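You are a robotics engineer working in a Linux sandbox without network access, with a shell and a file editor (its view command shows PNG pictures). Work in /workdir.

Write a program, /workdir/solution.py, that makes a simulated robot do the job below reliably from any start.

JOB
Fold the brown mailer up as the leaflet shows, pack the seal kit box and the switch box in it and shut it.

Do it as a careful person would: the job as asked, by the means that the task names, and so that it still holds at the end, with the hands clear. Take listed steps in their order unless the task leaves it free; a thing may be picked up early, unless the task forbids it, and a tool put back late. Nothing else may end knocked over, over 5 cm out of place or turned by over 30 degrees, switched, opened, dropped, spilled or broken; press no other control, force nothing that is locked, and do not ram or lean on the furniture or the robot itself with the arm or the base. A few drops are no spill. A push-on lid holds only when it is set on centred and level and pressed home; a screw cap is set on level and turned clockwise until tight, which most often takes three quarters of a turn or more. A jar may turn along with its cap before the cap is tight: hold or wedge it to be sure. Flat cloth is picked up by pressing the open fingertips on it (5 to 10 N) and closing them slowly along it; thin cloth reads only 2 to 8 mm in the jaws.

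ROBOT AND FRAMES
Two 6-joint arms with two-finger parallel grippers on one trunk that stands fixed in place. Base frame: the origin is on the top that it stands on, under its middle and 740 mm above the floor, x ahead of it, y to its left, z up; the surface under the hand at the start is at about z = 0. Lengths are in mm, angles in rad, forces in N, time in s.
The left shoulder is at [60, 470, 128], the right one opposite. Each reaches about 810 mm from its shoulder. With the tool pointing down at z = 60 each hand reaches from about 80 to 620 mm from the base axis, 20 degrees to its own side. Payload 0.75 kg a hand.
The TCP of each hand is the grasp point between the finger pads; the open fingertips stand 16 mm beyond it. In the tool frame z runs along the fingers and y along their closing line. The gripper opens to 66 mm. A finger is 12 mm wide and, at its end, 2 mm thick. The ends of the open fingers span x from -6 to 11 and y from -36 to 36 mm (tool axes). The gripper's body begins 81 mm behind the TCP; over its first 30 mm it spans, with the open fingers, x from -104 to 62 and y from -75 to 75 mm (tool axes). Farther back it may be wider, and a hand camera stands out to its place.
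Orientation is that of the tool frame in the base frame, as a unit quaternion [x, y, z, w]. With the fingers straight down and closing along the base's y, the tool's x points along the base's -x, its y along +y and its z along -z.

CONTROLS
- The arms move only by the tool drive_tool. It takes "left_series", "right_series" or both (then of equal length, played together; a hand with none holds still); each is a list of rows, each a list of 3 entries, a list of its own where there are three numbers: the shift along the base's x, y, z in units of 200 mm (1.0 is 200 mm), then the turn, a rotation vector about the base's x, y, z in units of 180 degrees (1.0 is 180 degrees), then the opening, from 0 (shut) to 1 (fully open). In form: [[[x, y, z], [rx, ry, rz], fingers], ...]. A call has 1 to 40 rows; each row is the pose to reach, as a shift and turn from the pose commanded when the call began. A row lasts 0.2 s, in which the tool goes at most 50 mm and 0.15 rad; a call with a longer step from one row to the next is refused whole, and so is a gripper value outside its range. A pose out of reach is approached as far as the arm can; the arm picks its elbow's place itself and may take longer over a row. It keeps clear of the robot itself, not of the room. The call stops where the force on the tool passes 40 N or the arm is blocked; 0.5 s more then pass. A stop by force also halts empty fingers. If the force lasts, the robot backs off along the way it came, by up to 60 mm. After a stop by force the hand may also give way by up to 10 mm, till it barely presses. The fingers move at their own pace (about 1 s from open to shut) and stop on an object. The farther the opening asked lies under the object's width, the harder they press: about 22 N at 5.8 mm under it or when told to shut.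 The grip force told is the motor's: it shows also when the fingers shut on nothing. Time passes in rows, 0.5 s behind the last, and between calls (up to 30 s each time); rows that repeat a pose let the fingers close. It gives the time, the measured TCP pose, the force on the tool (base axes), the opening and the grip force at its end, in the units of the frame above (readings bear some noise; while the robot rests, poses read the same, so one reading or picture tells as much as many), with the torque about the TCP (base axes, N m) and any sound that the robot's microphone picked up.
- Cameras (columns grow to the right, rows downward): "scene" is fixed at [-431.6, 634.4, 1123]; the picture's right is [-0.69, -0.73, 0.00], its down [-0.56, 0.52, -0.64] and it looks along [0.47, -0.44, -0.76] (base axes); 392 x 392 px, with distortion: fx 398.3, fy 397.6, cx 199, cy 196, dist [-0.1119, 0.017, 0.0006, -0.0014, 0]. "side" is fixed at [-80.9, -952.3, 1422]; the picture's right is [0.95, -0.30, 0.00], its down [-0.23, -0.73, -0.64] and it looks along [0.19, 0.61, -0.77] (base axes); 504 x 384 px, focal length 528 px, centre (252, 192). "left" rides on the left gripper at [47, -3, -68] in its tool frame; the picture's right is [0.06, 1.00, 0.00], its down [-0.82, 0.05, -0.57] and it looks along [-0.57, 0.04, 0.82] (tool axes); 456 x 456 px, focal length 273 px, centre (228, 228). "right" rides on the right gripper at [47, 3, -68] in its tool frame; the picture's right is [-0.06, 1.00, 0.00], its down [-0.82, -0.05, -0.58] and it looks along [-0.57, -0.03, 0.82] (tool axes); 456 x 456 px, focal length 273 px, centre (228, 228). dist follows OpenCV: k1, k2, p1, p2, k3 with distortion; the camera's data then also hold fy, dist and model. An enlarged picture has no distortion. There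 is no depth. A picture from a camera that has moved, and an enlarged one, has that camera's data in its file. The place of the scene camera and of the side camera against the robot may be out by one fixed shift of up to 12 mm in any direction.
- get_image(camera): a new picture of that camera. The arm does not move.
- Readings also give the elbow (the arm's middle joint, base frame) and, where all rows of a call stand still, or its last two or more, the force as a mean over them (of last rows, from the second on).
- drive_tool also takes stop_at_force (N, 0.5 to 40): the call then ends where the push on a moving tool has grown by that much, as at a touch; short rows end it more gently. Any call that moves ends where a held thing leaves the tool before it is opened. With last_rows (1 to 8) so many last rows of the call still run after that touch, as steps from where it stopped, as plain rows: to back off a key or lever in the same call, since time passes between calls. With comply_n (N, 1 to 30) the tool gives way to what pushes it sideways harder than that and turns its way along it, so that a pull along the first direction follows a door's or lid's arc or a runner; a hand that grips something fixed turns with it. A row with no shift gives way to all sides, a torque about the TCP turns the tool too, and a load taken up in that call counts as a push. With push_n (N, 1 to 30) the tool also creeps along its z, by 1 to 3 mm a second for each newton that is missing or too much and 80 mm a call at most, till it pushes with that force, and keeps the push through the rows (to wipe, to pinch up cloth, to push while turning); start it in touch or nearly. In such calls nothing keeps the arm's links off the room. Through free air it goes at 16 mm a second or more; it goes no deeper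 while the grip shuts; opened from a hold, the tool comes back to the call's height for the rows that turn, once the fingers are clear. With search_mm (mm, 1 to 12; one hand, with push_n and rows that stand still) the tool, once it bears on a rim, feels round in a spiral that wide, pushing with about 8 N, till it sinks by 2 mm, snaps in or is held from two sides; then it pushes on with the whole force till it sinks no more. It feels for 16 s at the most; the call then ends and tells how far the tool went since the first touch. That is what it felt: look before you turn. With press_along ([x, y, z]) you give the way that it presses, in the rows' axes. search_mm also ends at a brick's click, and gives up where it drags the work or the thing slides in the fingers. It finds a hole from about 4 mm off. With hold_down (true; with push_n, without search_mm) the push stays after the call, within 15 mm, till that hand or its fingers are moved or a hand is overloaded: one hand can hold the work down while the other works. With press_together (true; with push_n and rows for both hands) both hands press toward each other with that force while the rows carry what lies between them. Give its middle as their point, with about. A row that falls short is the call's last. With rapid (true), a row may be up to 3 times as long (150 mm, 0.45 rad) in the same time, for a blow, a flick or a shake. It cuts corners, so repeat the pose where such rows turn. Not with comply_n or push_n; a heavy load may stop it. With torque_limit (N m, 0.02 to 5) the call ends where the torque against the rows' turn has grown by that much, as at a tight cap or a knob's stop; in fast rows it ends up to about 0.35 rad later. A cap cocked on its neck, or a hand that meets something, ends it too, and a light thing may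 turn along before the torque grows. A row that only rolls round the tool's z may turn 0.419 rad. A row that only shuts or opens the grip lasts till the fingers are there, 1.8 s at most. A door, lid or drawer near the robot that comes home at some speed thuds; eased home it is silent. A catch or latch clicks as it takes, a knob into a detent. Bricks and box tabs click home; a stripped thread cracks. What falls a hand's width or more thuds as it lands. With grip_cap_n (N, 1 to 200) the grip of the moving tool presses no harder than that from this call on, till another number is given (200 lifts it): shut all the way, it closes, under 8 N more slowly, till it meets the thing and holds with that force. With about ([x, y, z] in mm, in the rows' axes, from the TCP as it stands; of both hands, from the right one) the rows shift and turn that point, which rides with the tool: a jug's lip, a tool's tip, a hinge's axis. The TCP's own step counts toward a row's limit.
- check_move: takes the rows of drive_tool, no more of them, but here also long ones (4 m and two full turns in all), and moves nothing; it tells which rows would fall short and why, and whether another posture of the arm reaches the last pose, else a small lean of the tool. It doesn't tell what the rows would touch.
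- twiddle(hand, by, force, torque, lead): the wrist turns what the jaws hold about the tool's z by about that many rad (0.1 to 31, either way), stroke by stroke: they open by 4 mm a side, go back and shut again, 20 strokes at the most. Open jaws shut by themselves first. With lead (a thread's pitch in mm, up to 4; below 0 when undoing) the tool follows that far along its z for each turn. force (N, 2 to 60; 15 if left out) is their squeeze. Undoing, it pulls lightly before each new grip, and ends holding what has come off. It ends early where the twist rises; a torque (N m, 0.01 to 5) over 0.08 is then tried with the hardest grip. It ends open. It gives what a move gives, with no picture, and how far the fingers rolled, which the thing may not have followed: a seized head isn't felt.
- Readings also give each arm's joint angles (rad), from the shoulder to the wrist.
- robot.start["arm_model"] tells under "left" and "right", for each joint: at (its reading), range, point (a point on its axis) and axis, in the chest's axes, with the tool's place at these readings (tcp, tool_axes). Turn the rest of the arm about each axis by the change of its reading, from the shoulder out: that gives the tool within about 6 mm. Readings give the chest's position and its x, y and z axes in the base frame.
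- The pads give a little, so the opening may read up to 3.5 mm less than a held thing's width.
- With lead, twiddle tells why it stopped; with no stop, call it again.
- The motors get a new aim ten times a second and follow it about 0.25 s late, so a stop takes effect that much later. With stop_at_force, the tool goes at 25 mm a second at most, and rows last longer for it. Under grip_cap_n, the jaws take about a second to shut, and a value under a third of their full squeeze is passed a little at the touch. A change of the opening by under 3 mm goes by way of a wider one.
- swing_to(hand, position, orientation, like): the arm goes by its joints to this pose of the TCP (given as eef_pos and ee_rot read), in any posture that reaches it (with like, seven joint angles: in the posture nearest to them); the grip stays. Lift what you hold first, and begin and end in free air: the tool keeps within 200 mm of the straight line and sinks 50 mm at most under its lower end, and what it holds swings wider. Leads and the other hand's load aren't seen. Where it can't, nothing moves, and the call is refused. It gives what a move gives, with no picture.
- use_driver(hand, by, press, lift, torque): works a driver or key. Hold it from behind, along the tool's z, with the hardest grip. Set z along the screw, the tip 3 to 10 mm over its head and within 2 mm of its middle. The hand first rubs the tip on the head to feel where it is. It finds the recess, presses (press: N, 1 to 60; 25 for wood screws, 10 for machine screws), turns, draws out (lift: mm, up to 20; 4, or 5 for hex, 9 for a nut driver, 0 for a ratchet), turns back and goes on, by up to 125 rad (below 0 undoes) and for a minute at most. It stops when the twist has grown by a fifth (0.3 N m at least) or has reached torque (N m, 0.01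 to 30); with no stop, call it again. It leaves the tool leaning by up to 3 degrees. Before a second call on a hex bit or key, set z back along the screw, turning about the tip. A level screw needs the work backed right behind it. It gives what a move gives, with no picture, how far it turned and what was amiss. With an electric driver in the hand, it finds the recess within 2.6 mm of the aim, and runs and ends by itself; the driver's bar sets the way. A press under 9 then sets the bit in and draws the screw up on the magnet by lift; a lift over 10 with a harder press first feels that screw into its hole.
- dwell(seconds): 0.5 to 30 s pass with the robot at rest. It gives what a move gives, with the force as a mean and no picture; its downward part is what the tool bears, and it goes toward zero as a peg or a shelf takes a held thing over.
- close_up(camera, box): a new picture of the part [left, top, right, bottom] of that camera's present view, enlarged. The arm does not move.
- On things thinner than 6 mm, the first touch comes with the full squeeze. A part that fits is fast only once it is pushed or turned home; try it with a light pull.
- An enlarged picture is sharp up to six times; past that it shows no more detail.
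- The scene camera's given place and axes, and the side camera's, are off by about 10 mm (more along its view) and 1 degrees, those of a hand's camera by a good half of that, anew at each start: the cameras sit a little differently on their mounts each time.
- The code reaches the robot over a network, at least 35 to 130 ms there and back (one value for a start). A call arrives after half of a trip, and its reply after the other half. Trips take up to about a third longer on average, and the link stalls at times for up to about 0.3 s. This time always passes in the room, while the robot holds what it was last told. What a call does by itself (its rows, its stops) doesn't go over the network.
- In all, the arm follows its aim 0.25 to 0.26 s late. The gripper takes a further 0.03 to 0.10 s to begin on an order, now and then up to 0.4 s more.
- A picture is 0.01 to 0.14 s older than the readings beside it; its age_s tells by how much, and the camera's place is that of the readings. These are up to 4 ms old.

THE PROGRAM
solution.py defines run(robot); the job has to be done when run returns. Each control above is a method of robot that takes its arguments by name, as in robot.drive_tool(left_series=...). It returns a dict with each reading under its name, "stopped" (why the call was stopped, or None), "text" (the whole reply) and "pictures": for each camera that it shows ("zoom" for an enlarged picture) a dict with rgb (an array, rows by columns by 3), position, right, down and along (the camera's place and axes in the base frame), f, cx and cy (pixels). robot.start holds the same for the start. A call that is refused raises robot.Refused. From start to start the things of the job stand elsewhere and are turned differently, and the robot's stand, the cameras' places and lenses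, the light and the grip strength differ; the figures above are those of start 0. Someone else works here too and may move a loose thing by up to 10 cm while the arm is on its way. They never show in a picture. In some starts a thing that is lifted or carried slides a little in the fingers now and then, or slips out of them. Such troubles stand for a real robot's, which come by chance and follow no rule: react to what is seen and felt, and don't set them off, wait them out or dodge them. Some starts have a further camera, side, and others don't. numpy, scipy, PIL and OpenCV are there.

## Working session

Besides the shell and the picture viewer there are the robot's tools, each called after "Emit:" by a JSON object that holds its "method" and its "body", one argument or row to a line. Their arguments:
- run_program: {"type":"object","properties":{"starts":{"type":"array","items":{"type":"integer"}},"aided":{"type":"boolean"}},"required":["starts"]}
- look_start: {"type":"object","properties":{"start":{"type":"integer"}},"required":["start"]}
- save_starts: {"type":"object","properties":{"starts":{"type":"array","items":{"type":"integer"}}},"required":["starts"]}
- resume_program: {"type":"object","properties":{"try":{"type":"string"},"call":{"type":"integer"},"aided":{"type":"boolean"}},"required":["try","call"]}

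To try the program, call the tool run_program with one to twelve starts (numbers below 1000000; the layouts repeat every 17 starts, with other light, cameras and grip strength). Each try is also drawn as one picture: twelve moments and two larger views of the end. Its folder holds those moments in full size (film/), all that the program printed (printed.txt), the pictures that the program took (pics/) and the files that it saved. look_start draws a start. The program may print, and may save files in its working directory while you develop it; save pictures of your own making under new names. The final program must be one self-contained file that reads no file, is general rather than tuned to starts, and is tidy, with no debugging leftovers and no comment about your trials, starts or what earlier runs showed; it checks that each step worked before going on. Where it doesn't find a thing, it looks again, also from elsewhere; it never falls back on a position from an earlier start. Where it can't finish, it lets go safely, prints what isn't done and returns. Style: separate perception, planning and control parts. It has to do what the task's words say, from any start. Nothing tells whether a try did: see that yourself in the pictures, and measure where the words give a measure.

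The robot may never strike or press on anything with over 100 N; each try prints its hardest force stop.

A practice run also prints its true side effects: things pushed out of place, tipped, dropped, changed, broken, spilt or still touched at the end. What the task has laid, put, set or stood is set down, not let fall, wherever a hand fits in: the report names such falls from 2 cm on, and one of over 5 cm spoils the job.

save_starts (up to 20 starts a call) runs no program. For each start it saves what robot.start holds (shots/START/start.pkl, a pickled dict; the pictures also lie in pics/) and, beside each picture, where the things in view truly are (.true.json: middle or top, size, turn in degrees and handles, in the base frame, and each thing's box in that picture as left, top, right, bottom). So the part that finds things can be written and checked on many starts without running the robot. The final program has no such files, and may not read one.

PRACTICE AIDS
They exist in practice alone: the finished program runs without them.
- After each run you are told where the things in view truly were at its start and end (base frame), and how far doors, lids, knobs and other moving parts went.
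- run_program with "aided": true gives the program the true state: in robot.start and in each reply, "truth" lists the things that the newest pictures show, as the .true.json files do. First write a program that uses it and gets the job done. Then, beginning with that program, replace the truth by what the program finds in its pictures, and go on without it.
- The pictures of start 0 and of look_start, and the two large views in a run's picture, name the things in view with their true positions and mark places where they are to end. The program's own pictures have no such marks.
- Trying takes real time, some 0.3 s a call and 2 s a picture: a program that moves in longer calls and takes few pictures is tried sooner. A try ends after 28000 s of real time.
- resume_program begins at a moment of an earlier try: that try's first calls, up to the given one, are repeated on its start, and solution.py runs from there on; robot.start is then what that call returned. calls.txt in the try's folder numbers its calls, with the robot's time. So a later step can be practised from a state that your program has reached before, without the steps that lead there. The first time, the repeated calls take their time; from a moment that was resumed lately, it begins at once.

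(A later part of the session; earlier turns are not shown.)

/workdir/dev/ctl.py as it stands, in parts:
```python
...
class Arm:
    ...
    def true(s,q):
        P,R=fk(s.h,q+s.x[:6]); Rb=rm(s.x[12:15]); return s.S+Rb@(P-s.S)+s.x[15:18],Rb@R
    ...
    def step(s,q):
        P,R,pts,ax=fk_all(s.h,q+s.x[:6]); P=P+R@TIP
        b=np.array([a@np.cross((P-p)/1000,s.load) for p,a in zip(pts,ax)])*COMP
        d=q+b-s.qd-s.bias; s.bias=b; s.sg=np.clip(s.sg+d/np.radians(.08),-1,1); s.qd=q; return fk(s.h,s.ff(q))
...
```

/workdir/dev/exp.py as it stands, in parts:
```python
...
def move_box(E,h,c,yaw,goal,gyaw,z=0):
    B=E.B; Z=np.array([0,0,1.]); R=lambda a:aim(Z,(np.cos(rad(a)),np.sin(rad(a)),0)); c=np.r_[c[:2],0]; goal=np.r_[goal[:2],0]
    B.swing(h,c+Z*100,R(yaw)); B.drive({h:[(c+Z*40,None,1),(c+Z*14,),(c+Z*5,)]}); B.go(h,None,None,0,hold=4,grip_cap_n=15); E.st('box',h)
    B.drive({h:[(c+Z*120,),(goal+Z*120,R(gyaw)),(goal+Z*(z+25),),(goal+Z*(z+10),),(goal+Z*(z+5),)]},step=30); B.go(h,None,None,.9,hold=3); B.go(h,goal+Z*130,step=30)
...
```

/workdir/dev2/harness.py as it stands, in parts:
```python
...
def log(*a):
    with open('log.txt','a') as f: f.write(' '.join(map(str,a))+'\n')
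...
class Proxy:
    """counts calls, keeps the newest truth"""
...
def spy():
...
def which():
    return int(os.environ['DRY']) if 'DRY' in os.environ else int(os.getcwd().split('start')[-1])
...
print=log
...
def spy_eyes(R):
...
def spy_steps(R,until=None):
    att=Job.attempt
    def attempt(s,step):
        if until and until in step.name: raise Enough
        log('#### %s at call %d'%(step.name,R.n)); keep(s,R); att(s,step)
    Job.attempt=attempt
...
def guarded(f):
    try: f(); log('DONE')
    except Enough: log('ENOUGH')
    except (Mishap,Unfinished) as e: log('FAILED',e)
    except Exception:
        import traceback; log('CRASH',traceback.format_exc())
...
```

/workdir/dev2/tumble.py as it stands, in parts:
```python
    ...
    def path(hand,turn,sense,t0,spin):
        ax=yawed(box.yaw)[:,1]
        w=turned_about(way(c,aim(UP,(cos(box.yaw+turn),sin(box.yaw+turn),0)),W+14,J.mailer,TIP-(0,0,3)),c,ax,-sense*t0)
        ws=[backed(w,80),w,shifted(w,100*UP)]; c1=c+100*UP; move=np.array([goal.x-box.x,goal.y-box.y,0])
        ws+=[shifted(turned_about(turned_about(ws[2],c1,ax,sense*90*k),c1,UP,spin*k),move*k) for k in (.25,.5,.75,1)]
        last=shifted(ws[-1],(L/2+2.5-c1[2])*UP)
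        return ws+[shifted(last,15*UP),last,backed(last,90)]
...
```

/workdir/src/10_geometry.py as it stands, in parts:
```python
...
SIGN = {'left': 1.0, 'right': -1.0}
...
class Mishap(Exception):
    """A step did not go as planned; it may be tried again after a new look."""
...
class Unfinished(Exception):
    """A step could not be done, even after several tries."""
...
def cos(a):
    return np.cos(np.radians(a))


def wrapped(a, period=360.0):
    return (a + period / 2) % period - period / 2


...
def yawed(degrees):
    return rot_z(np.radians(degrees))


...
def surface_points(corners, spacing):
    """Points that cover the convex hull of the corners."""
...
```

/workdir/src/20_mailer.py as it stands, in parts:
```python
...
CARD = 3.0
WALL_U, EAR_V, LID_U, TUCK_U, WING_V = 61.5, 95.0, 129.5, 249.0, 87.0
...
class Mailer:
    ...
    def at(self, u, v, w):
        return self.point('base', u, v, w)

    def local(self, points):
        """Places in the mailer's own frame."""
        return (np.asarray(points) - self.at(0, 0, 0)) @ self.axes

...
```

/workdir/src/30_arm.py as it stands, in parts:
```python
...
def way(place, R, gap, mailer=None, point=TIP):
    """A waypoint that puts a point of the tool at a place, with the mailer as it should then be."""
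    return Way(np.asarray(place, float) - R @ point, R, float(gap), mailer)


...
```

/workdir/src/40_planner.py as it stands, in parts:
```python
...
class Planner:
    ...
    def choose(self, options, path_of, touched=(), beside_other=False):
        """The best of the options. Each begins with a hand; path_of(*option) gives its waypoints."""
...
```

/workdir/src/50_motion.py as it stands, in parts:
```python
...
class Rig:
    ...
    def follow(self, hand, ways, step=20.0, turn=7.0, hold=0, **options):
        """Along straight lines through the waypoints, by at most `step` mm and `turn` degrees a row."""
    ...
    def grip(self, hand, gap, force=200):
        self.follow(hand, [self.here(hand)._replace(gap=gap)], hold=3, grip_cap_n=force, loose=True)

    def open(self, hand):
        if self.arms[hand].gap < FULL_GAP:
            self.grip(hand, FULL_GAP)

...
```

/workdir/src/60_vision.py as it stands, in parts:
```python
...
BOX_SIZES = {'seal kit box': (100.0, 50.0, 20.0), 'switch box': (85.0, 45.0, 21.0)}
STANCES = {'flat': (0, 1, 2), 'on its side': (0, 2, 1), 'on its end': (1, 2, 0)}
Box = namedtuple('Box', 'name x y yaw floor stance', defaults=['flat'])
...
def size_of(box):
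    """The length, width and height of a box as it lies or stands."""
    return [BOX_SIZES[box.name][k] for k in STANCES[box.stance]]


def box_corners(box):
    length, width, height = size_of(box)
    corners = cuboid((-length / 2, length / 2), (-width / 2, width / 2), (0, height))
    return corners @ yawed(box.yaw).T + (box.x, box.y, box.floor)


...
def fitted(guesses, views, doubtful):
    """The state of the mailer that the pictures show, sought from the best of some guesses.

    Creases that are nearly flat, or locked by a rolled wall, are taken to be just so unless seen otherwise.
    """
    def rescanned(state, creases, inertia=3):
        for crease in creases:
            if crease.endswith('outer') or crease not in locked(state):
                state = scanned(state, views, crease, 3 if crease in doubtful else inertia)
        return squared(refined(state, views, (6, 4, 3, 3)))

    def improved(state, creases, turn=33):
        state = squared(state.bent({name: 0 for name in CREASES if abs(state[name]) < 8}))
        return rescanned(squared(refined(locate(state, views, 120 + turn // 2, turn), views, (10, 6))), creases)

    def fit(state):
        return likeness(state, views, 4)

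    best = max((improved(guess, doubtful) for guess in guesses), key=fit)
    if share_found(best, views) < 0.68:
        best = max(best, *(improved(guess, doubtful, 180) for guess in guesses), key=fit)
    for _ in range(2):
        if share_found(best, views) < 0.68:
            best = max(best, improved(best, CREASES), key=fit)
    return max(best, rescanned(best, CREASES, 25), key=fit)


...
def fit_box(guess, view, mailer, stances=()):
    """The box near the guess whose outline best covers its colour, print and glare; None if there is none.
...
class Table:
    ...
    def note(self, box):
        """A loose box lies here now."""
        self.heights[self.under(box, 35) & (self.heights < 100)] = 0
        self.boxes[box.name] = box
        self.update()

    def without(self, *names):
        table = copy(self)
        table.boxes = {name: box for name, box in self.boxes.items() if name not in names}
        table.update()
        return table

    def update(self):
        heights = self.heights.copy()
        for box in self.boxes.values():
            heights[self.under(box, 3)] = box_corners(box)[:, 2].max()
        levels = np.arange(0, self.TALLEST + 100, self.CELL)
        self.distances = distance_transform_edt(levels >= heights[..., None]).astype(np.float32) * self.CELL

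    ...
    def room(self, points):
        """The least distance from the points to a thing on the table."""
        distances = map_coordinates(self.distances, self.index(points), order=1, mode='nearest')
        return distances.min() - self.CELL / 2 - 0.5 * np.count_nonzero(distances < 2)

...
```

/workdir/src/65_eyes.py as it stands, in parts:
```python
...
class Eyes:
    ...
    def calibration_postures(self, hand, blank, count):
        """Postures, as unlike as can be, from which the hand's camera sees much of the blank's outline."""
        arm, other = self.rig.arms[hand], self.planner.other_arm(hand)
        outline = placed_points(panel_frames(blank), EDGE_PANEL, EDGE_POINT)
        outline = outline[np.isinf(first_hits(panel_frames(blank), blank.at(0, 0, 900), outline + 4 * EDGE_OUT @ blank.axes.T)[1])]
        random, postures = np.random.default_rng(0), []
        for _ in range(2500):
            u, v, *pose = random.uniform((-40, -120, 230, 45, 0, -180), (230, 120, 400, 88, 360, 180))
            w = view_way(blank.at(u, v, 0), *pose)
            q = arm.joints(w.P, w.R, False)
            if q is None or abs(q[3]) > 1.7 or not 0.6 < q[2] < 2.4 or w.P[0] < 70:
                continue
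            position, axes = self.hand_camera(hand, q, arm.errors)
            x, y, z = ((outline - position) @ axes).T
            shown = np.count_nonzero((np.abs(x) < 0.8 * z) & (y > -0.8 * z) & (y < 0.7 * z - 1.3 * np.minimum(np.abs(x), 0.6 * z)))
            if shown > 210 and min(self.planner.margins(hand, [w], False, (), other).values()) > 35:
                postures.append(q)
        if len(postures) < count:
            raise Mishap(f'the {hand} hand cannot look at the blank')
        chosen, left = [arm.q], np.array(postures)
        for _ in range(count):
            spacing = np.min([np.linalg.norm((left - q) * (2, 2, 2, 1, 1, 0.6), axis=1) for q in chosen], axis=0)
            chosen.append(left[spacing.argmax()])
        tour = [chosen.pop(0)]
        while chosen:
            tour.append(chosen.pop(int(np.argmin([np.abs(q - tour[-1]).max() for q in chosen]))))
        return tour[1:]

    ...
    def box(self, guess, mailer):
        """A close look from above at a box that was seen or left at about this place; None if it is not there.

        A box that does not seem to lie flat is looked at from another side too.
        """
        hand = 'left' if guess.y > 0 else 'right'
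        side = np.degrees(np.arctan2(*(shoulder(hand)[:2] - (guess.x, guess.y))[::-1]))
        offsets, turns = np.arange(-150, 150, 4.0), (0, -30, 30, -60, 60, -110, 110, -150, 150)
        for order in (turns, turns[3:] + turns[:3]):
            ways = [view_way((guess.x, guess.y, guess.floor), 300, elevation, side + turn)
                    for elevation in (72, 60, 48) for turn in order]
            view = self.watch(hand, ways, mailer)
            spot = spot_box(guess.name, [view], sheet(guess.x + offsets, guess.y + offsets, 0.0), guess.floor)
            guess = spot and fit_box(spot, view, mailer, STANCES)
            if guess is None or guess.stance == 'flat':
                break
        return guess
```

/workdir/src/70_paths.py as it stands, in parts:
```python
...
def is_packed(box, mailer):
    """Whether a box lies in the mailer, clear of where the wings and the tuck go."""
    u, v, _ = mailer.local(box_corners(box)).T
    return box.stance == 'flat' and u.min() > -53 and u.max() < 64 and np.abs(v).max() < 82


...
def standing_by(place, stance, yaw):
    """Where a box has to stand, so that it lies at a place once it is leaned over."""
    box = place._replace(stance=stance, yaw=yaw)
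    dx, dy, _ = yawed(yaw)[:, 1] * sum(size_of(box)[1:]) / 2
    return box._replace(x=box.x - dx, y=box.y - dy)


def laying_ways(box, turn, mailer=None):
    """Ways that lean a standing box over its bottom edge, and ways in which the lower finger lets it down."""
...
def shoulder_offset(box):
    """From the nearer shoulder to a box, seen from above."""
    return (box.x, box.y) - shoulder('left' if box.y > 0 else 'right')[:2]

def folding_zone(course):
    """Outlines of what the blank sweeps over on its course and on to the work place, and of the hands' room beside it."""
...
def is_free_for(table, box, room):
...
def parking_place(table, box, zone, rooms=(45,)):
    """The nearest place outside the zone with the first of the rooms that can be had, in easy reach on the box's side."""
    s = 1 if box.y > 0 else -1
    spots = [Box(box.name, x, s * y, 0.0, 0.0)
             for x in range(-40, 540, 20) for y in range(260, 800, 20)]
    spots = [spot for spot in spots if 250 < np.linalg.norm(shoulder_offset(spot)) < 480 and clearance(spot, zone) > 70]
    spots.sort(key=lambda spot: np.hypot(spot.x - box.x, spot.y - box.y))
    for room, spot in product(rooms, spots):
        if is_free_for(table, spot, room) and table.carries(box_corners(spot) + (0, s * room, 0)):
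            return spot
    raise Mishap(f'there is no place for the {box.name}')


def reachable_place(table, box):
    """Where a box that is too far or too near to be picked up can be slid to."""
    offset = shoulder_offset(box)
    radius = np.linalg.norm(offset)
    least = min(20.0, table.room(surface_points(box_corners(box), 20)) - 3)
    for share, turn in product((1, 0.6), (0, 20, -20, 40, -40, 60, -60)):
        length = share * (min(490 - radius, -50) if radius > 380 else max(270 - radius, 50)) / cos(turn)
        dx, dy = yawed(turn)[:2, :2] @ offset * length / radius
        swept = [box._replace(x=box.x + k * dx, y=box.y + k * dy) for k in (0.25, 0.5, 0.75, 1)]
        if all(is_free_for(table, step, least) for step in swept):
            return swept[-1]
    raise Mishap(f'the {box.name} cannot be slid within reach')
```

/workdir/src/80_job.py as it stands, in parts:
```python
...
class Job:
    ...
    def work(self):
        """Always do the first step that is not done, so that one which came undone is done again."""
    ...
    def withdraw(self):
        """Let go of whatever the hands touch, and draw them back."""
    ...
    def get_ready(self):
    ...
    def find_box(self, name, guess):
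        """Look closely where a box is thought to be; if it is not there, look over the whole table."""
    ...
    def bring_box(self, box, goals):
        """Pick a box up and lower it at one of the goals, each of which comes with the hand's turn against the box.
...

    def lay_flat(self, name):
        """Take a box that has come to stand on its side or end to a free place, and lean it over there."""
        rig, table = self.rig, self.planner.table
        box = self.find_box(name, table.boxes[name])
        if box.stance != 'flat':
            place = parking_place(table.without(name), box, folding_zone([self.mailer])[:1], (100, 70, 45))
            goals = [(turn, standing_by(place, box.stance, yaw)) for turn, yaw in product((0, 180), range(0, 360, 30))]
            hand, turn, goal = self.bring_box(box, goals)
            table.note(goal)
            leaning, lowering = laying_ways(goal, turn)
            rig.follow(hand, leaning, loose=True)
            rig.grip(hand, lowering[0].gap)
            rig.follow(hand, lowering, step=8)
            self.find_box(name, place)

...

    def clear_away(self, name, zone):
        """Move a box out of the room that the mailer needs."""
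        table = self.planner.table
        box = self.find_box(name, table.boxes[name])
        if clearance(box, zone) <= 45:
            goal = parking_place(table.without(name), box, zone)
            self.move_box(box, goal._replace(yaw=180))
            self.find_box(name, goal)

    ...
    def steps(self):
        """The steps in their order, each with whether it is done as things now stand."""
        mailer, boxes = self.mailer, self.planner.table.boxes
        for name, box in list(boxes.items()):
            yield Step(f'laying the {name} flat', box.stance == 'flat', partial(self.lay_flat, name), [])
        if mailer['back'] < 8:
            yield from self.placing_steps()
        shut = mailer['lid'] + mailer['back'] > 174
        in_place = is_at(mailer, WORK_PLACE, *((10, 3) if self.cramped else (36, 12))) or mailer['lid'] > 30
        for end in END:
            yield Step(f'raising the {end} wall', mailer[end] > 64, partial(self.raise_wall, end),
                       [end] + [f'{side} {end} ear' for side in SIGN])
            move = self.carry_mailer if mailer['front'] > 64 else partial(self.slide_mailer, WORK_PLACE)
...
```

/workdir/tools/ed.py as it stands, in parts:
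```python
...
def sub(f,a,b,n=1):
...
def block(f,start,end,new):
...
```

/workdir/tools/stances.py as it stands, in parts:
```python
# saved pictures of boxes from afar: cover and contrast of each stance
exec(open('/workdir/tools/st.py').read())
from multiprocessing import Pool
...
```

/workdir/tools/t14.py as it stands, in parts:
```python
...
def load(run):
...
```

```bash
cd /workdir; cat dev2/x8.py; cat dev2/x3.py; cat dev2/tumble.py; sed -n 1,200p dev2/harness.py 2>/dev/null | head -220; cat tools/mk2.sh
```

```text
def run(robot):
    """whole job; before the switch box is packed it is stood up, on the table or inside the mailer"""
    spy(); R=Proxy(robot); J=Job(R); spy_eyes(R); spy_steps(R)
    att=Job.attempt; done=[]
    def attempt(s,step):
        name=list(BOX_SIZES)[which()%2]
        if step.name=='packing the '+name and not done:
            done.append(1)
            try:
                for k in range(1+which()//2%2): b=tumble(J,name); log('==== TUMBLED',b)
                if which()//4%2 and b.stance!='flat':
                    m=J.mailer; o=[x for x in J.planner.table.boxes.values() if is_packed(x,m)]
                    side=-np.sign(m.local((o[0].x,o[0].y,0))[1]) if o else -1
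                    J.move_box(b,Box(name,*m.at(-6,32*side,0)[:2],m.yaw+10,CARD,b.stance)); log('==== STOOD INSIDE')
            except Mishap as e: log('==== tumble failed',e); J.withdraw()
            J.planner.table.note(J.planner.table.boxes[name]._replace(stance='flat') if not which()//4%2 else b._replace(stance='flat'))
        att(s,step)
    Job.attempt=attempt
    guarded(lambda:(J.get_ready(),J.work()))
def run(robot):
    staged(robot)
def tumble(J,name,goal=None):
    """practice only: turn a box by a right angle about its width"""
    rig=J.rig; table=J.planner.table
    box=J.within_reach(J.find_box(name,table.boxes[name]))
    L,W,H=size_of(box); c=np.array([box.x,box.y,H/2+2])
    goal=goal or parking_place(table.without(name),box,folding_zone([J.mailer]))
    def path(hand,turn,sense,t0,spin):
        ax=yawed(box.yaw)[:,1]
        w=turned_about(way(c,aim(UP,(cos(box.yaw+turn),sin(box.yaw+turn),0)),W+14,J.mailer,TIP-(0,0,3)),c,ax,-sense*t0)
        ws=[backed(w,80),w,shifted(w,100*UP)]; c1=c+100*UP; move=np.array([goal.x-box.x,goal.y-box.y,0])
        ws+=[shifted(turned_about(turned_about(ws[2],c1,ax,sense*90*k),c1,UP,spin*k),move*k) for k in (.25,.5,.75,1)]
        last=shifted(ws[-1],(L/2+2.5-c1[2])*UP)
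        return ws+[shifted(last,15*UP),last,backed(last,90)]
    plan=J.choose(product(SIGN,(0,180),(1,-1),(35,45),(0,60,-60,120,-120)),path,('things',),True)
    ws=path(*plan.option); hand=plan.hand
    rig.grip(hand,ws[0].gap); rig.travel(hand,ws[0],plan.flipped,J.mailer); rig.follow(hand,[backed(ws[1],30),ws[1]])
    rig.grip(hand,0,25); rig.follow(hand,[w._replace(gap=0) for w in ws[2:-1]]); rig.grip(hand,W+14); rig.follow(hand,ws[-1:])
    return J.find_box(name,goal)

# ---- practice harness
import pickle,os,time,sys
np.set_printoptions(precision=1,suppress=True,linewidth=200)
TRUTH_NAME={'back':'back wall','front':'front wall','lid':'lid','tuck':'tuck flap'}
for _n in SIGN: TRUTH_NAME.update({_n+' wing':_n+' lid wing',_n+' back ear':_n+' back ear',_n+' front ear':_n+' front ear',_n+' outer':_n+' outer wall',_n+' top':_n+' wall top',_n+' inner':_n+' inner wall'})
SHORT={n:''.join(w[0] for w in n.split()) if ' ' in n else n[:2] for n in CREASES}
def log(*a):
    with open('log.txt','a') as f: f.write(' '.join(map(str,a))+'\n')
def things(r):
    t=r.get('truth') or []
    if isinstance(t,dict): t=t['things']
    return {x['name'].replace('brown mailer ',''):x for x in t}
def brief(m,ref=None): return 'M(%.0f,%.0f,%.0f) '%(m.x,m.y,m.yaw)+' '.join('%s=%.0f'%(SHORT[n],m[n]) for n in CREASES if (abs(m[n])>2 if ref is None else abs(m[n]-ref[n])>1.5))
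class Proxy:
    """counts calls, keeps the newest truth"""
    def __init__(s,robot): s.robot=robot; s.n=0; s.start=robot.start; s.Refused=robot.Refused; s.T={}; s.note(robot.start); s.dry=bool(robot.start.get('dry')); s.shown=None
    def note(s,r):
        T=things(r); s.T.update(T); s.fresh=set(T)
    def __getattr__(s,k):
        f=getattr(s.robot,k)
        def call(**kw):
            s.n+=1
            r=f(**kw); s.note(r); return r
        return call
    def truth(s):
        T=s.T; t=T['brown mailer']; A={n:T[k]['now'] for n,k in TRUTH_NAME.items() if k in T}; yaw=t['yaw']+90
        m=Mailer(*t['centre'][:2],yaw,A); a=[];b=[]
        for n,(u,v) in CENTRE.items():
            k=TRUTH_NAME.get(n,'brown mailer')
            if k in s.fresh and t['tilt']<1.5: a.append(Mailer(0,0,0,A).point(n,u,v)[:2]); b.append(T[k]['centre'][:2])
        if len(a)>5:
            a=np.array(a); b=np.array(b,float); a0=a-a.mean(0); b0=b-b.mean(0); th=np.arctan2((a0[:,0]*b0[:,1]-a0[:,1]*b0[:,0]).sum(),(a0*b0).sum())
            c=b.mean(0)-rot_z(th)[:2,:2]@a.mean(0)
            if abs(wrapped(np.degrees(th)-yaw))<1: m=m.placed(*c,np.degrees(th))
        return m
CENTRE={'base':(0,0),'back':(95.5,0),'lid':(189.6,0),'tuck':(279.7,0),'front':(-95,0)}
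for _n,_s in SIGN.items(): CENTRE.update({_n+' outer':(0,132.4*_s),_n+' top':(0,169.9*_s),_n+' inner':(0,206.5*_s),_n+' wing':(189.6,112.5*_s),_n+' back ear':(94.2,122.6*_s),_n+' front ear':(-94.2,122.6*_s)})
def spy():
    call=Rig.call
    def logged(s,control,hands=(),loose=False,**kw):
        why=''
        try: call(s,control,hands,loose,**kw)
        except Refusal as e: s.robot.n-=1; why=' MISHAP %s %s %s'%(e,np.round(s.joints(hands[0]),2).tolist() if hands else '',np.round(kw.get('like',0),2).tolist()); raise
        except Mishap as e: why=' MISHAP %s'%e; raise
        finally:
            r=s.reading; R=s.robot; txt=''
            for h in hands:
                a=s.arms[h]; P,Q=a.pose(s.joints(h)); P0,Q0=a.pose(a.q)
                txt+=' %s e%.0f/%.0f F%s g%.1f/%.0f'%(h[0],np.linalg.norm(P-P0),np.degrees(np.linalg.norm(rotvec(Q.T@Q0))),str(np.round(r[h+'_wrist_force']).astype(int)).replace('  ',' '),r[h+'_finger_gap'],r[h+'_grip_force'])
            if 'brown mailer' in R.T and not R.dry:
                m=R.truth(); t=R.T['brown mailer']; txt+=' '+brief(m,R.shown)+(' tilt%d z%d'%(t['tilt'],t['centre'][2]) if t['tilt']>1.5 or t['centre'][2]>3 else ''); R.shown=m
            ex=[l for l in r['text'].split('\n') if l and not l.startswith(('left_','right_','chest','time','stops so')) and 'joints allow' not in l]
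            log('%d %.0fs %s%s%s%s'%(R.n,r['time'],control[:2],txt,why,' NOTE %s'%str(ex)[:200] if ex else ''))
    Rig.call=logged
    choose=Planner.choose
    def chosen(s,options,path_of,touched=(),beside_other=False):
        t=time.process_time(); p=choose(s,options,path_of,touched,beside_other)
        if sys._getframe(2).f_code.co_name=='starting_place': return p
        W=s.margins(p.hand,path_of(*p.option),p.flipped,touched,s.other_arm(p.hand) if beside_other else None)
        log('  plan',str([o if not isinstance(o,list) else [np.round(b[1:4]).tolist() for b in o] for o in p.option]).replace('np.float64','')[:130],'flip' if p.flipped else '','%.0f'%p.margin,{k:int(v) for k,v in sorted(W.items(),key=lambda t:t[1]) if v<15},'%.1fs'%(time.process_time()-t)); return p
    Planner.choose=chosen
def which():
    return int(os.environ['DRY']) if 'DRY' in os.environ else int(os.getcwd().split('start')[-1])
def diff(m,t,tol=3.5): return 'd(%.1f,%.1f,%.1f) '%(m.x-t.x,m.y-t.y,wrapped(m.yaw-t.yaw))+' '.join('%s=%.0f/%.0f'%(SHORT[n],m[n],t[n]) for n in CREASES if abs(m[n]-t[n])>tol)
print=log
_vinit=View.__init__
def _keep(s,picture,position,axes):
    _vinit(s,picture,position,axes); s.picture=picture
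View.__init__=_keep
def pack_views(views): return [dict(png=cv2.imencode('.png',v.picture['rgb'])[1],f=v.f,c=v.centre,position=v.position,axes=v.axes) for v in views]
def state(m): return (m.x,m.y,m.yaw,m.angles)
def snap(s,m,half=170,at=(0,0,50)):
    if not s.rig.robot.dry:
        for c in s.fixed: s.fixed_view(c,m.at(*at)+cuboid((-half*.6,half*.6),(-half*.6,half*.6),(-40,40)))
Eyes.snap=snap
def spy_eyes(R):
    global fitted
    fit=fitted
    def fitted(guesses,views,doubtful):
        t=time.process_time(); m=fit(guesses,views,doubtful); T=R.truth() if R.T else m
        log('  look',brief(m),'|',diff(m,T),'share %.2f %.1fs'%(share_found(m,views),time.process_time()-t))
        pickle.dump(dict(views=pack_views(views),guesses=[state(g) for g in guesses],doubtful=list(doubtful),truth=state(T),fit=state(m)),open('look_%03d.pkl'%R.n,'wb')); return m
    cal=Eyes.calibrate
    def calibrate(s,attempt):
        t=time.process_time(); m,views=cal(s,attempt); T=R.truth() if R.T else m
        log('  calibrated',brief(m),'|',diff(m,T),list(s.fixed),'%.0fs'%(time.process_time()-t),[np.degrees(a.errors[:6]).round(1) for a in s.rig.arms.values()])
        pickle.dump(dict(views=pack_views(views),blank=state(m),truth=state(T),T=R.T,errors={h:a.errors for h,a in s.rig.arms.items()}),open('calib.pkl','wb')); return m,views
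    Eyes.calibrate=calibrate
    global fit_box
    fb=fit_box
    def fit_box(guess,view,mailer,stances=()):
        b=fb(guess,view,mailer,stances); t=R.T.get(guess.name)
        log("  box",guess.name,b and b.stance,t and "tilt %s"%t.get("tilt"),b and '(%.0f,%.0f,%.0f)'%b[1:4],t and b and 'd(%.1f,%.1f,%.1f)'%(b.x-t['centre'][0],b.y-t['centre'][1],wrapped(b.yaw-t['yaw'],180)) or t and t['centre'])
        pickle.dump(dict(views=pack_views([view]),guess=tuple(guess),truth=t),open('box_%03d.pkl'%R.n,'wb')); return b
    global is_elsewhere
    ie=is_elsewhere
    def is_elsewhere(m,views):
        r=ie(m,views)
        if r: log('  ELSEWHERE',brief(m)); pickle.dump(dict(views=pack_views(views),guess=state(m)),open('else_%03d.pkl'%R.n,'wb'))
        return r
class Enough(Exception): pass
def spy_steps(R,until=None):
    att=Job.attempt
    def attempt(s,step):
        if until and until in step.name: raise Enough
        log('#### %s at call %d'%(step.name,R.n)); keep(s,R); att(s,step)
    Job.attempt=attempt
def dry_eyes(R):
    Eyes.has_moved=lambda s,m:False; Eyes.hand_view=lambda s,h:None; Eyes.fixed_view=lambda s,n,p=None:None
    global fitted,share_found,fit_box,spot_box
    fitted=lambda g,v,d:g[0]; share_found=lambda m,v:1; fit_box=lambda g,v,m,s=():g
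    def spot_box(name,views,cells,floor):
        t=R.T[name]; return TB[0].boxes.get(name) or Box(name,*t['centre'][:2],t['yaw'],0.)
    TB=[]
    def calibrate(s,attempt):
        m=R.truth(); s.survey(0); t=Table.__new__(Table); t.top=(t.CELLS[...,0]>-45).astype(np.uint8); t.heights=np.zeros(t.top.shape); t.boxes={}; L=R.T.get('mailer leaflet')
        if L:
            d=(t.CELLS-L['centre'])@yawed(L['yaw']); t.heights=np.where((abs(d[...,0])<210)&(abs(d[...,1])<97),np.minimum(265,(d[...,1]+100)*2.6),0)
        t.update(); s.planner.table=t; TB.append(t)
        for h in SIGN:
            for q in s.calibration_postures(h,m,14): s.rig.travel_to(h,q,None)
            s.rig.rise(h,.1)
        return m,[]
    Eyes.calibrate=calibrate
def keep(J,R):
    if R.dry: return
    t=J.planner.table
    pickle.dump(dict(arms={h:dict(vars(a)) for h,a in J.rig.arms.items()},eyes={k:v for k,v in vars(J.eyes).items() if k in('whole','fixed','mounts')},mailer=state(J.mailer),table=(t.top,t.heights,{k:tuple(b) for k,b in t.boxes.items()}),reading={k:v for k,v in J.rig.reading.items() if k!='pictures'},T=R.T),open('state_%03d.pkl'%R.n,'wb'))
def resumed(robot,run,call):
    '''the job as it stood at that call of that try'''
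    spy(); d=pickle.load(open('/workdir/runs/%s/state_%03d.pkl'%(run,call),'rb')); R=Proxy(robot); R.n=call; R.T={**d['T'],**R.T}
    R.start=d['reading']; J=Job.__new__(Job); J.rig=Rig(R); J.planner=J.rig.planner; J.guesses=[]; J.cramped=False; J.mailer=Mailer(*d['mailer'])
    for h,a in J.rig.arms.items():
        vars(a).update(d['arms'][h])
        if isinstance(a.commanded,tuple): a.commanded=solve_joints(h,*a.commanded,a.q[4]<0)
    J.eyes=Eyes.__new__(Eyes); vars(J.eyes).update(d['eyes'],rig=J.rig,planner=J.planner)
    t=J.planner.table=Table.__new__(Table); t.top,t.heights,b=d['table']; t.boxes={k:Box(*v) for k,v in b.items()}; t.update()
    spy_eyes(R); return J,R
def guarded(f):
    try: f(); log('DONE')
    except Enough: log('ENOUGH')
    except (Mishap,Unfinished) as e: log('FAILED',e)
    except Exception:
        import traceback; log('CRASH',traceback.format_exc())
def go_on(robot,run,call,until=None):
    J,R=resumed(robot,run,call); spy_steps(R,until); guarded(J.work); return J,R
def staged(robot,until=None):
    spy(); R=Proxy(robot); J=Job(R)
    if R.dry: robot.job=J; dry_eyes(R)
    spy_eyes(R) if not R.dry else None
    spy_steps(R,until)
    guarded(lambda:(J.get_ready(),J.work()))
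#!/bin/bash
cd /workdir; cat src/*.py dev2/harness.py "$@" > solution.py
```

```bash
cd /workdir; cat > /tmp/v4.py <<'E'
import pickle,cv2,numpy as np,sys
ims=[]
for f in sys.argv[1:]:
    d=pickle.load(open(f,'rb')); v=d['views'][0]; im=cv2.imdecode(v['png'],1)[...,::-1]; ims.append(im); print(f,d['guess'],d['truth'] and {k:d['truth'][k] for k in ('centre','yaw','tilt') if k in d['truth']})
cv2.imwrite('view/b.png',np.hstack(ims))
E
python3 /tmp/v4.py runs/066_start206/box_168.pkl runs/066_start206/box_171.pkl runs/066_start206/box_187.pkl
```

```text
runs/066_start206/box_168.pkl ('switch box', np.float64(129.80438071450436), np.float64(-283.1033233298544), 0.0, 0.0, 'flat') {'centre': [132.0, -270.0, 11.0], 'yaw': -127.0, 'tilt': 0}
runs/066_start206/box_171.pkl ('switch box', np.float64(131.30438071450436), np.float64(-269.6033233298544), 51.0, 0.0, 'flat') {'centre': [132.0, -270.0, 11.0], 'yaw': -127.0, 'tilt': 0}
runs/066_start206/box_187.pkl ('switch box', np.float64(185.30438071450436), np.float64(-287.6033233298544), 0.0, 0.0, 'flat') {'centre': [190.0, -270.0, 11.0], 'yaw': -125.0, 'tilt': 0}
```

View /workdir/view/b.png

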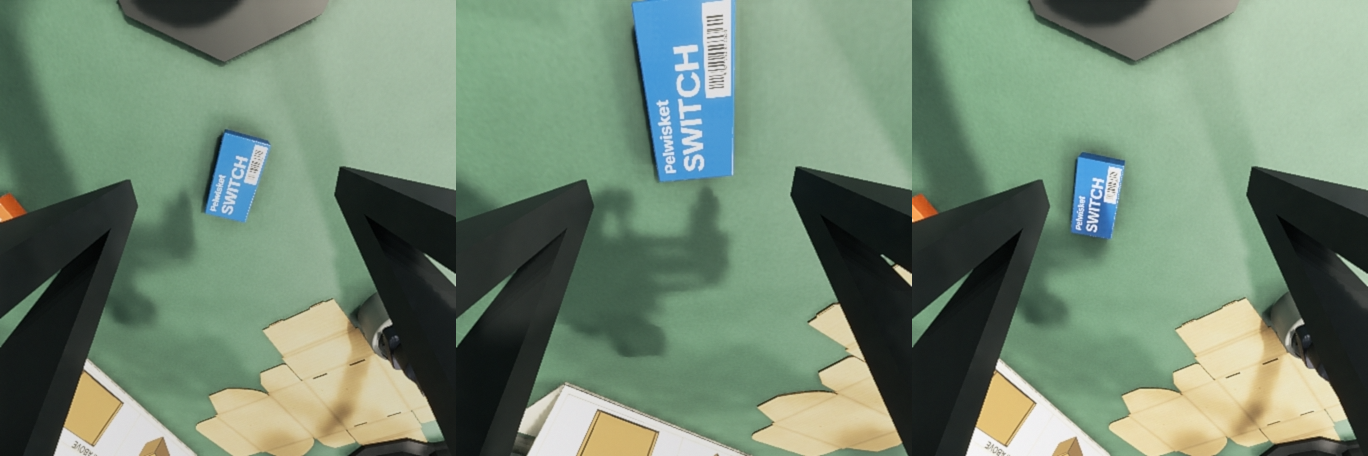

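```bash
cd /workdir; cp -r src /tmp/src_066; cat tools/ed.py; cat tools/dryall.sh; sed -n 1,10p src/60_vision.py; sed -n 58,75p src/60_vision.py; grep -n "is_inside\|is_packed" src/*.py | cut -c1-150; ls shots | head -40
```

```text
import os; os.chdir('/workdir/src')
def sub(f,a,b,n=1):
    f=[x for x in os.listdir('.') if x.startswith(str(f))][0]
    s=open(f).read(); assert s.count(a)==n,(f,a,s.count(a)); open(f,'w').write(s.replace(a,b))
def block(f,start,end,new):
    f=[x for x in os.listdir('.') if x.startswith(str(f))][0]
    s=open(f).read(); assert s.count(start)==1,(f,start,s.count(start)); i=s.index(start); j=s.index(end,i+len(start)) if end else len(s); open(f,'w').write(s[:i]+new+s[j:])
#!/bin/bash
# dry run of all layouts: only trouble and tight plans
cd /workdir; for s in ${@:-$(seq 0 16)}; do echo $s; done | xargs -P2 -I{} sh -c 'python tools/dry2.py {} > /tmp/dry_{}.txt 2>&1'
for s in ${@:-$(seq 0 16)}; do echo "== $s: $(grep -cE '^####' /tmp/dry/$s/log.txt) steps"; awk '/^####/{h=$0; if(/clear|slid/)print "  "$0} /^  plan/{if(match($0,/ -[0-9]+ \{/)){m=substr($0,RSTART+1,RLENGTH-3)+0; if(m<-8&&!(h~/rolling the left/&&m>-13)) print "  "substr(h,6,24) substr($0,1,170)}} !/^####|^  plan|^[0-9]/{print "  "substr($0,1,160)}' /tmp/dry/$s/log.txt | head -${N:-7}; done

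# =============================================================== perception

SLOTS = [rectangle(19.5 * e, 45.5 * e, 89 * s, 94.5 * s) for e in (1, -1) for s in (1, -1)]
BOX_SIZES = {'seal kit box': (100.0, 50.0, 20.0), 'switch box': (85.0, 45.0, 21.0)}
STANCES = {'flat': (0, 1, 2), 'on its side': (0, 2, 1), 'on its end': (1, 2, 0)}
Box = namedtuple('Box', 'name x y yaw floor stance', defaults=['flat'])
Matches = namedtuple('Matches', 'samples faces pixels normals weights score rims found')


    u, v = (np.clip(start[..., k] + along * heading[..., k] + 400.5, 0, 799).astype(int) for k in (0, 1))
    along[~PANEL_MASKS[np.arange(len(R))[:, None], u, v] | (along < 0)] = np.inf
    return along.argmin(0), along.min(0)


def size_of(box):
    """The length, width and height of a box as it lies or stands."""
    return [BOX_SIZES[box.name][k] for k in STANCES[box.stance]]


def box_corners(box):
    length, width, height = size_of(box)
    corners = cuboid((-length / 2, length / 2), (-width / 2, width / 2), (0, height))
    return corners @ yawed(box.yaw).T + (box.x, box.y, box.floor)


def sampled(picture, pixels, smooth=True):
    where = (pixels if pixels.ndim == 3 else pixels[:, None]).astype(np.float32) - 0.5
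src/70_paths.py:221:def is_packed(box, mailer):
src/70_paths.py:227:def is_inside(box, mailer):
src/70_paths.py:238:    stops, outside = [goal], [at for at in (box, goal) if not is_inside(at, mailer)]
src/80_job.py:29:            if box.floor > 0 and is_packed(box, before):
src/80_job.py:174:            if not is_inside(box, self.mailer) and self.planner.choose(product(SIGN, (0, 180)), path, ('things',)).margin < -3:
src/80_job.py:207:        opening = width + (9 if is_inside(box, self.mailer) else 15)
src/80_job.py:263:                  for other in table.boxes.values() if other is box or is_packed(other, mailer)}
src/80_job.py:662:            yield Step(f'packing the {name}', is_packed(boxes[name], mailer), partial(self.pack, name), [])
0
1
10
11
12
125
13
133
14
15
16
2
3
4
5
6
7
702881
77303
8
9
913370
```

```bash
cd /workdir; cat > /tmp/e1.py <<'E'
import sys; sys.path.insert(0,'/workdir/tools')
from ed import *
sub(70,'''def is_inside(box, mailer):
    """Whether a box lies between the mailer's standing walls, in whatever way."""
    u, v, _ = mailer.local((box.x, box.y, 0))
    return mailer['front'] > 64 and abs(u) < WALL_U and abs(v) < EAR_V


''','')
sub(60,'''    return corners @ yawed(box.yaw).T + (box.x, box.y, box.floor)

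''','''    return corners @ yawed(box.yaw).T + (box.x, box.y, box.floor)


def spacing(box, other):
    """The gap between two boxes, seen from above; it is below zero where they overlap."""
    gaps = []
    for a, b in ((box, other), (other, box)):
        corners = ((box_corners(b) - (a.x, a.y, 0)) @ yawed(a.yaw))[:, :2]
        gaps.extend(np.maximum(corners.min(0), -corners.max(0)) - np.array(size_of(a)[:2]) / 2)
    return max(gaps)


def is_inside(box, mailer):
    """Whether a box lies between the mailer's standing walls, in whatever way."""
    u, v, _ = mailer.local((box.x, box.y, 0))
    return mailer['front'] > 64 and abs(u) < WALL_U and abs(v) < EAR_V


def floor_under(box, other, mailer):
    """The height of what a box rests on: the other box, the mailer's floor or the table."""
    if other and other.floor <= CARD and spacing(box, other) < -10:
        return other.floor + size_of(other)[2]
    return CARD if is_inside(box, mailer) else 0.0

''')
sub(60,'''    def without(self, *names):
''','''    def other_box(self, name):
        return next((box for box in self.boxes.values() if box.name != name), None)

    def without(self, *names):
''')
sub(65,'''            spacing = np.min(''','''            apart = np.min(''')
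sub(65,'left[spacing.argmax()]','left[apart.argmax()]')
sub(65,'''            guess = spot and fit_box(spot, view, mailer, STANCES)
''','''            guess = spot and fit_box(spot, view, mailer, STANCES)
            floor = guess and floor_under(guess, self.planner.table.other_box(guess.name), mailer)
            if guess and floor != guess.floor:
                guess = fit_box(guess._replace(floor=floor), view, mailer, STANCES)
''')
block(70,'def reachable_place(table, box):',None,'''def is_hemmed_in(table, box):
    """Whether the other box is so near that a finger may not fit between the two."""
    return spacing(box, table.other_box(box.name)) < 12


def reachable_place(table, box):
    """Where a box can be slid to that is too far, too near or too hemmed in to be picked up."""
    offset = shoulder_offset(box)
    radius = np.linalg.norm(offset)
    least = min(20.0, table.room(surface_points(box_corners(box), 20)) - 3)
    for share, turn in product((1, 0.6, -0.6), (0, 20, -20, 40, -40, 60, -60)):
        length = share * (min(490 - radius, -50) if radius > 380 else max(270 - radius, 50)) / cos(turn)
        dx, dy = yawed(turn)[:2, :2] @ offset * length / radius
        swept = [box._replace(x=box.x + k * dx, y=box.y + k * dy) for k in (0.25, 0.5, 0.75, 1)]
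        if all(is_free_for(table, step, least) for step in swept) and not is_hemmed_in(table, swept[-1]):
            return swept[-1]
    raise Mishap(f'the {box.name} cannot be slid within reach')
''')
sub(70,'''def is_packed(box, mailer):
''','''def lies_flat(box):
    """Whether a box lies on its broad face, and not on the other box."""
    return box.stance == 'flat' and box.floor <= CARD


def is_packed(box, mailer):
''')
sub(70,"return box.stance == 'flat' and u.min()","return lies_flat(box) and u.min()")
sub(80,'''        for _ in range(2):
            if not is_inside(box, self.mailer) and self.planner.choose(product(SIGN, (0, 180)), path, ('things',)).margin < -3:
''','''        for _ in range(2):
            is_awkward = self.planner.choose(product(SIGN, (0, 180)), path, ('things',)).margin < -3
            if box.floor == 0 and (is_awkward or is_hemmed_in(self.planner.table, box)):
''')
block(80,'    def lay_flat(self, name):','    def clear_away','''    def lean_over(self, box, place):
        """Take a standing box to a place, and lean it over so that it lies there."""
        rig = self.rig
        goals = [(turn, standing_by(place, box.stance, yaw)) for turn, yaw in product((0, 180), range(0, 360, 30))]
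        hand, turn, goal = self.bring_box(box, goals)
        self.planner.table.note(goal)
        leaning, lowering = laying_ways(goal, turn)
        rig.follow(hand, leaning, loose=True)
        rig.grip(hand, lowering[0].gap)
        rig.follow(hand, lowering, step=8)

    def lay_flat(self, name):
        """Lay a box at a free place that has come to stand on its side or end, or to lie on the other box."""
        table = self.planner.table
        box = self.find_box(name, table.boxes[name])
        if not lies_flat(box):
            place = parking_place(table.without(name), box, folding_zone([self.mailer])[:1], (100, 70, 45))
            (self.move_box if box.stance == 'flat' else self.lean_over)(box, place)
            self.find_box(name, place)

    def pack(self, name):
        """Lay a box in the mailer, lengthwise from front to back, on the side away from the other one."""
        table, mailer = self.planner.table, self.mailer
        box, other = self.find_box(name, table.boxes[name]), table.other_box(name)
        side = -np.sign(mailer.local((other.x, other.y, 0))[1])
        seen = self.move_box(box, Box(name, *mailer.at(4, 30 * side, 0)[:2], mailer.yaw, CARD))
        if seen is None:
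            raise Mishap(f'the {name} is not where it was set down')
        table.note(seen)

''')
sub(80,"self.move_box(box, goal._replace(yaw=180))","self.move_box(box, goal)")
sub(70,"Box(box.name, x, s * y, 0.0, 0.0)","Box(box.name, x, s * y, 180.0, 0.0)")
sub(80,"box.stance == 'flat', partial(self.lay_flat","lies_flat(box), partial(self.lay_flat")
E
python3 /tmp/e1.py && grep -n "spacing" src/*.py | cut -c1-140
python3 - <<'E'
import json,glob,numpy as np
exec(''.join(open(f).read() for f in sorted(glob.glob('/workdir/src/*.py'))))
for s in range(17):
    T={}
    for f in glob.glob(f'/workdir/shots/{s}/**/*.true.json',recursive=True):
        t=json.load(open(f)); t=t['things'] if isinstance(t,dict) else t
        T.update({x['name']:x for x in t})
    b=[Box(n,*T[n]['centre'][:2],T[n]['yaw'],0.) for n in BOX_SIZES if n in T]
    print(s,[tuple(x[1:4]) for x in b],len(b)==2 and round(spacing(*b)))
E
```

```text
src/10_geometry.py:103:def surface_points(corners, spacing):
src/10_geometry.py:108:        n = int(max(np.linalg.norm(e) for e in (b - a, c - a, c - b)) / spacing) + 1
src/10_geometry.py:111:    _, keep = np.unique(np.round(points / (0.7 * spacing)), axis=0, return_index=True)
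src/60_vision.py:11:def outline_samples(spacing):
src/60_vision.py:19:                count, out = int(np.linalg.norm(b - a) / spacing), sense * unit((b[1] - a[1], a[0] - b[0], 0))
src/60_vision.py:74:def spacing(box, other):
src/60_vision.py:91:    if other and other.floor <= CARD and spacing(box, other) < -10:
src/70_paths.py:309:    return spacing(box, table.other_box(box.name)) < 12
0 [(547.0, -54.0, -113.0), (108.0, -165.0, 169.0)] 332
1 [(326.0, -86.0, -62.0), (188.0, -144.0, 117.0)] 101
2 [(211.0, -99.0, 115.0), (132.0, -270.0, -127.0)] 96
3 [(416.0, -326.0, 2.0), (240.0, -191.0, -142.0)] 143
4 [(463.0, -213.0, 146.0), (209.0, -170.0, -57.0)] 137
5 [(406.0, -217.0, -101.0), (340.0, -40.0, -179.0)] 102
6 [(366.0, -305.0, 7.0), (299.0, -63.0, 157.0)] 183
7 [(421.0, 5.0, -151.0), (334.0, -280.0, -82.0)] 186
8 [(520.0, -277.0, 65.0), (172.0, -226.0, 140.0)] 265
9 [(592.0, -302.0, -86.0), (360.0, -72.0, 12.0)] 198
10 [(350.0, -30.0, 21.0), (353.0, -274.0, -153.0)] 177
11 [(509.0, -143.0, 15.0), (363.0, -149.0, 144.0)] 48
12 [(609.0, -262.0, 22.0), (283.0, -120.0, -173.0)] 209
13 [(365.0, -125.0, -134.0), (147.0, -182.0, 30.0)] 120
14 [(119.0, 280.0, 3.0), (182.0, 430.0, 98.0)] 77
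15 [(343.0, -131.0, 17.0), (274.0, -260.0, 27.0)] 49
16 [(416.0, -77.0, -118.0), (265.0, -206.0, -25.0)] 110
```

```bash
cd /workdir; sed -i 's/def spacing(box, other)/def gap_between(box, other)/; s/and spacing(box, other)/and gap_between(box, other)/' src/60_vision.py; sed -i 's/return spacing(box, table/return gap_between(box, table/' src/70_paths.py
sed -i 's/            apart = np.min(/            spacing = np.min(/; s/left\[apart.argmax()\]/left[spacing.argmax()]/' src/65_eyes.py
sed -i 's/"""The gap between two boxes, seen from above; it is below zero where they overlap."""/"""How far apart two boxes are, seen from above; below zero they overlap."""/' src/60_vision.py
cat > dev2/x9.py <<'E'
def run(robot):
    """practice only: one box is let go on or against the other, and has to be fetched again"""
    spy(); R=Proxy(robot); J=Job(R); spy_eyes(R); spy_steps(R,'the blank')
    att=Job.attempt
    def attempt(s,step):
        if 'raising' in step.name: raise Enough
        att(s,step)
    Job.attempt=attempt
    guarded(lambda:(J.get_ready(),J.work()))
    S=[(10,8,20),(0,38,0),(0,51,0),(0,45,90),(65,10,10),(20,-30,40),(0,-44,0),(-60,-25,70)]
    table=J.planner.table; names=list(BOX_SIZES)
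    def one(k):
        name=names[(which()+k)%2]; du,dv,dy=S[(which()*3+k)%len(S)]
        log('==== SCENE',name,du,dv,dy)
        o=J.find_box(table.other_box(name).name,table.other_box(name)); b=J.find_box(name,table.boxes[name])
        x,y,_=yawed(o.yaw)@(du,dv,0)+(o.x,o.y,0)
        try: J.move_box(b,Box(name,x,y,180+wrapped(o.yaw+dy,180),size_of(o)[2]+3))
        except Mishap as e: log('==== staging',e); J.withdraw()
        table.note(table.boxes[name]._replace(floor=0.))
        for t in range(4):
            try:
                b=J.find_box(name,table.boxes[name]); log('==== FOUND',np.round(b[1:5]),b.stance,[(R.T[n]['centre'],R.T[n]['yaw'],R.T[n]['tilt']) for n in (name,o.name)])
                if not lies_flat(b): J.lay_flat(name)
                else:
                    p=parking_place(table.without(name),b,folding_zone([J.mailer])[:1],(100,70,45)); J.move_box(b,p); J.find_box(name,p)
                b=table.boxes[name]
                if lies_flat(b): log('==== RECOVERED',t,[(R.T[n]['centre'],R.T[n]['yaw'],R.T[n]['tilt']) for n in (name,o.name)]); return
            except Mishap as e: log('==== mishap',e); J.withdraw()
        raise Unfinished('not recovered')
    guarded(lambda:[one(k) for k in range(4)])
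E
tools/mk2.sh dev2/x3.py; export OMP_NUM_THREADS=1; time tools/dryall.sh 0 2 9 14; tools/mk2.sh dev2/x9.py
```

```text
== 0: 19 steps
  #### clearing the switch box away at call 44
  #### clearing the seal kit box away at call 55
  clearing the seal kit bo  plan ['left', 0]  -100 {'reach': -100} 0.0s
  #### sliding the blank into reach at call 76
  DONE
== 2: 19 steps
  #### clearing the seal kit box away at call 42
  #### clearing the switch box away at call 53
  #### sliding the blank into reach at call 64
  DONE
== 9: 17 steps
  #### clearing the switch box away at call 49
  DONE
== 14: 20 steps
  #### clearing the seal kit box away at call 48
  #### clearing the switch box away at call 60
  clearing the switch box   plan ['left', 0]  -45 {'shoulder': -44} 0.0s
  DONE
real	1m14.583s
user	2m3.201s
sys	0m2.295s
```

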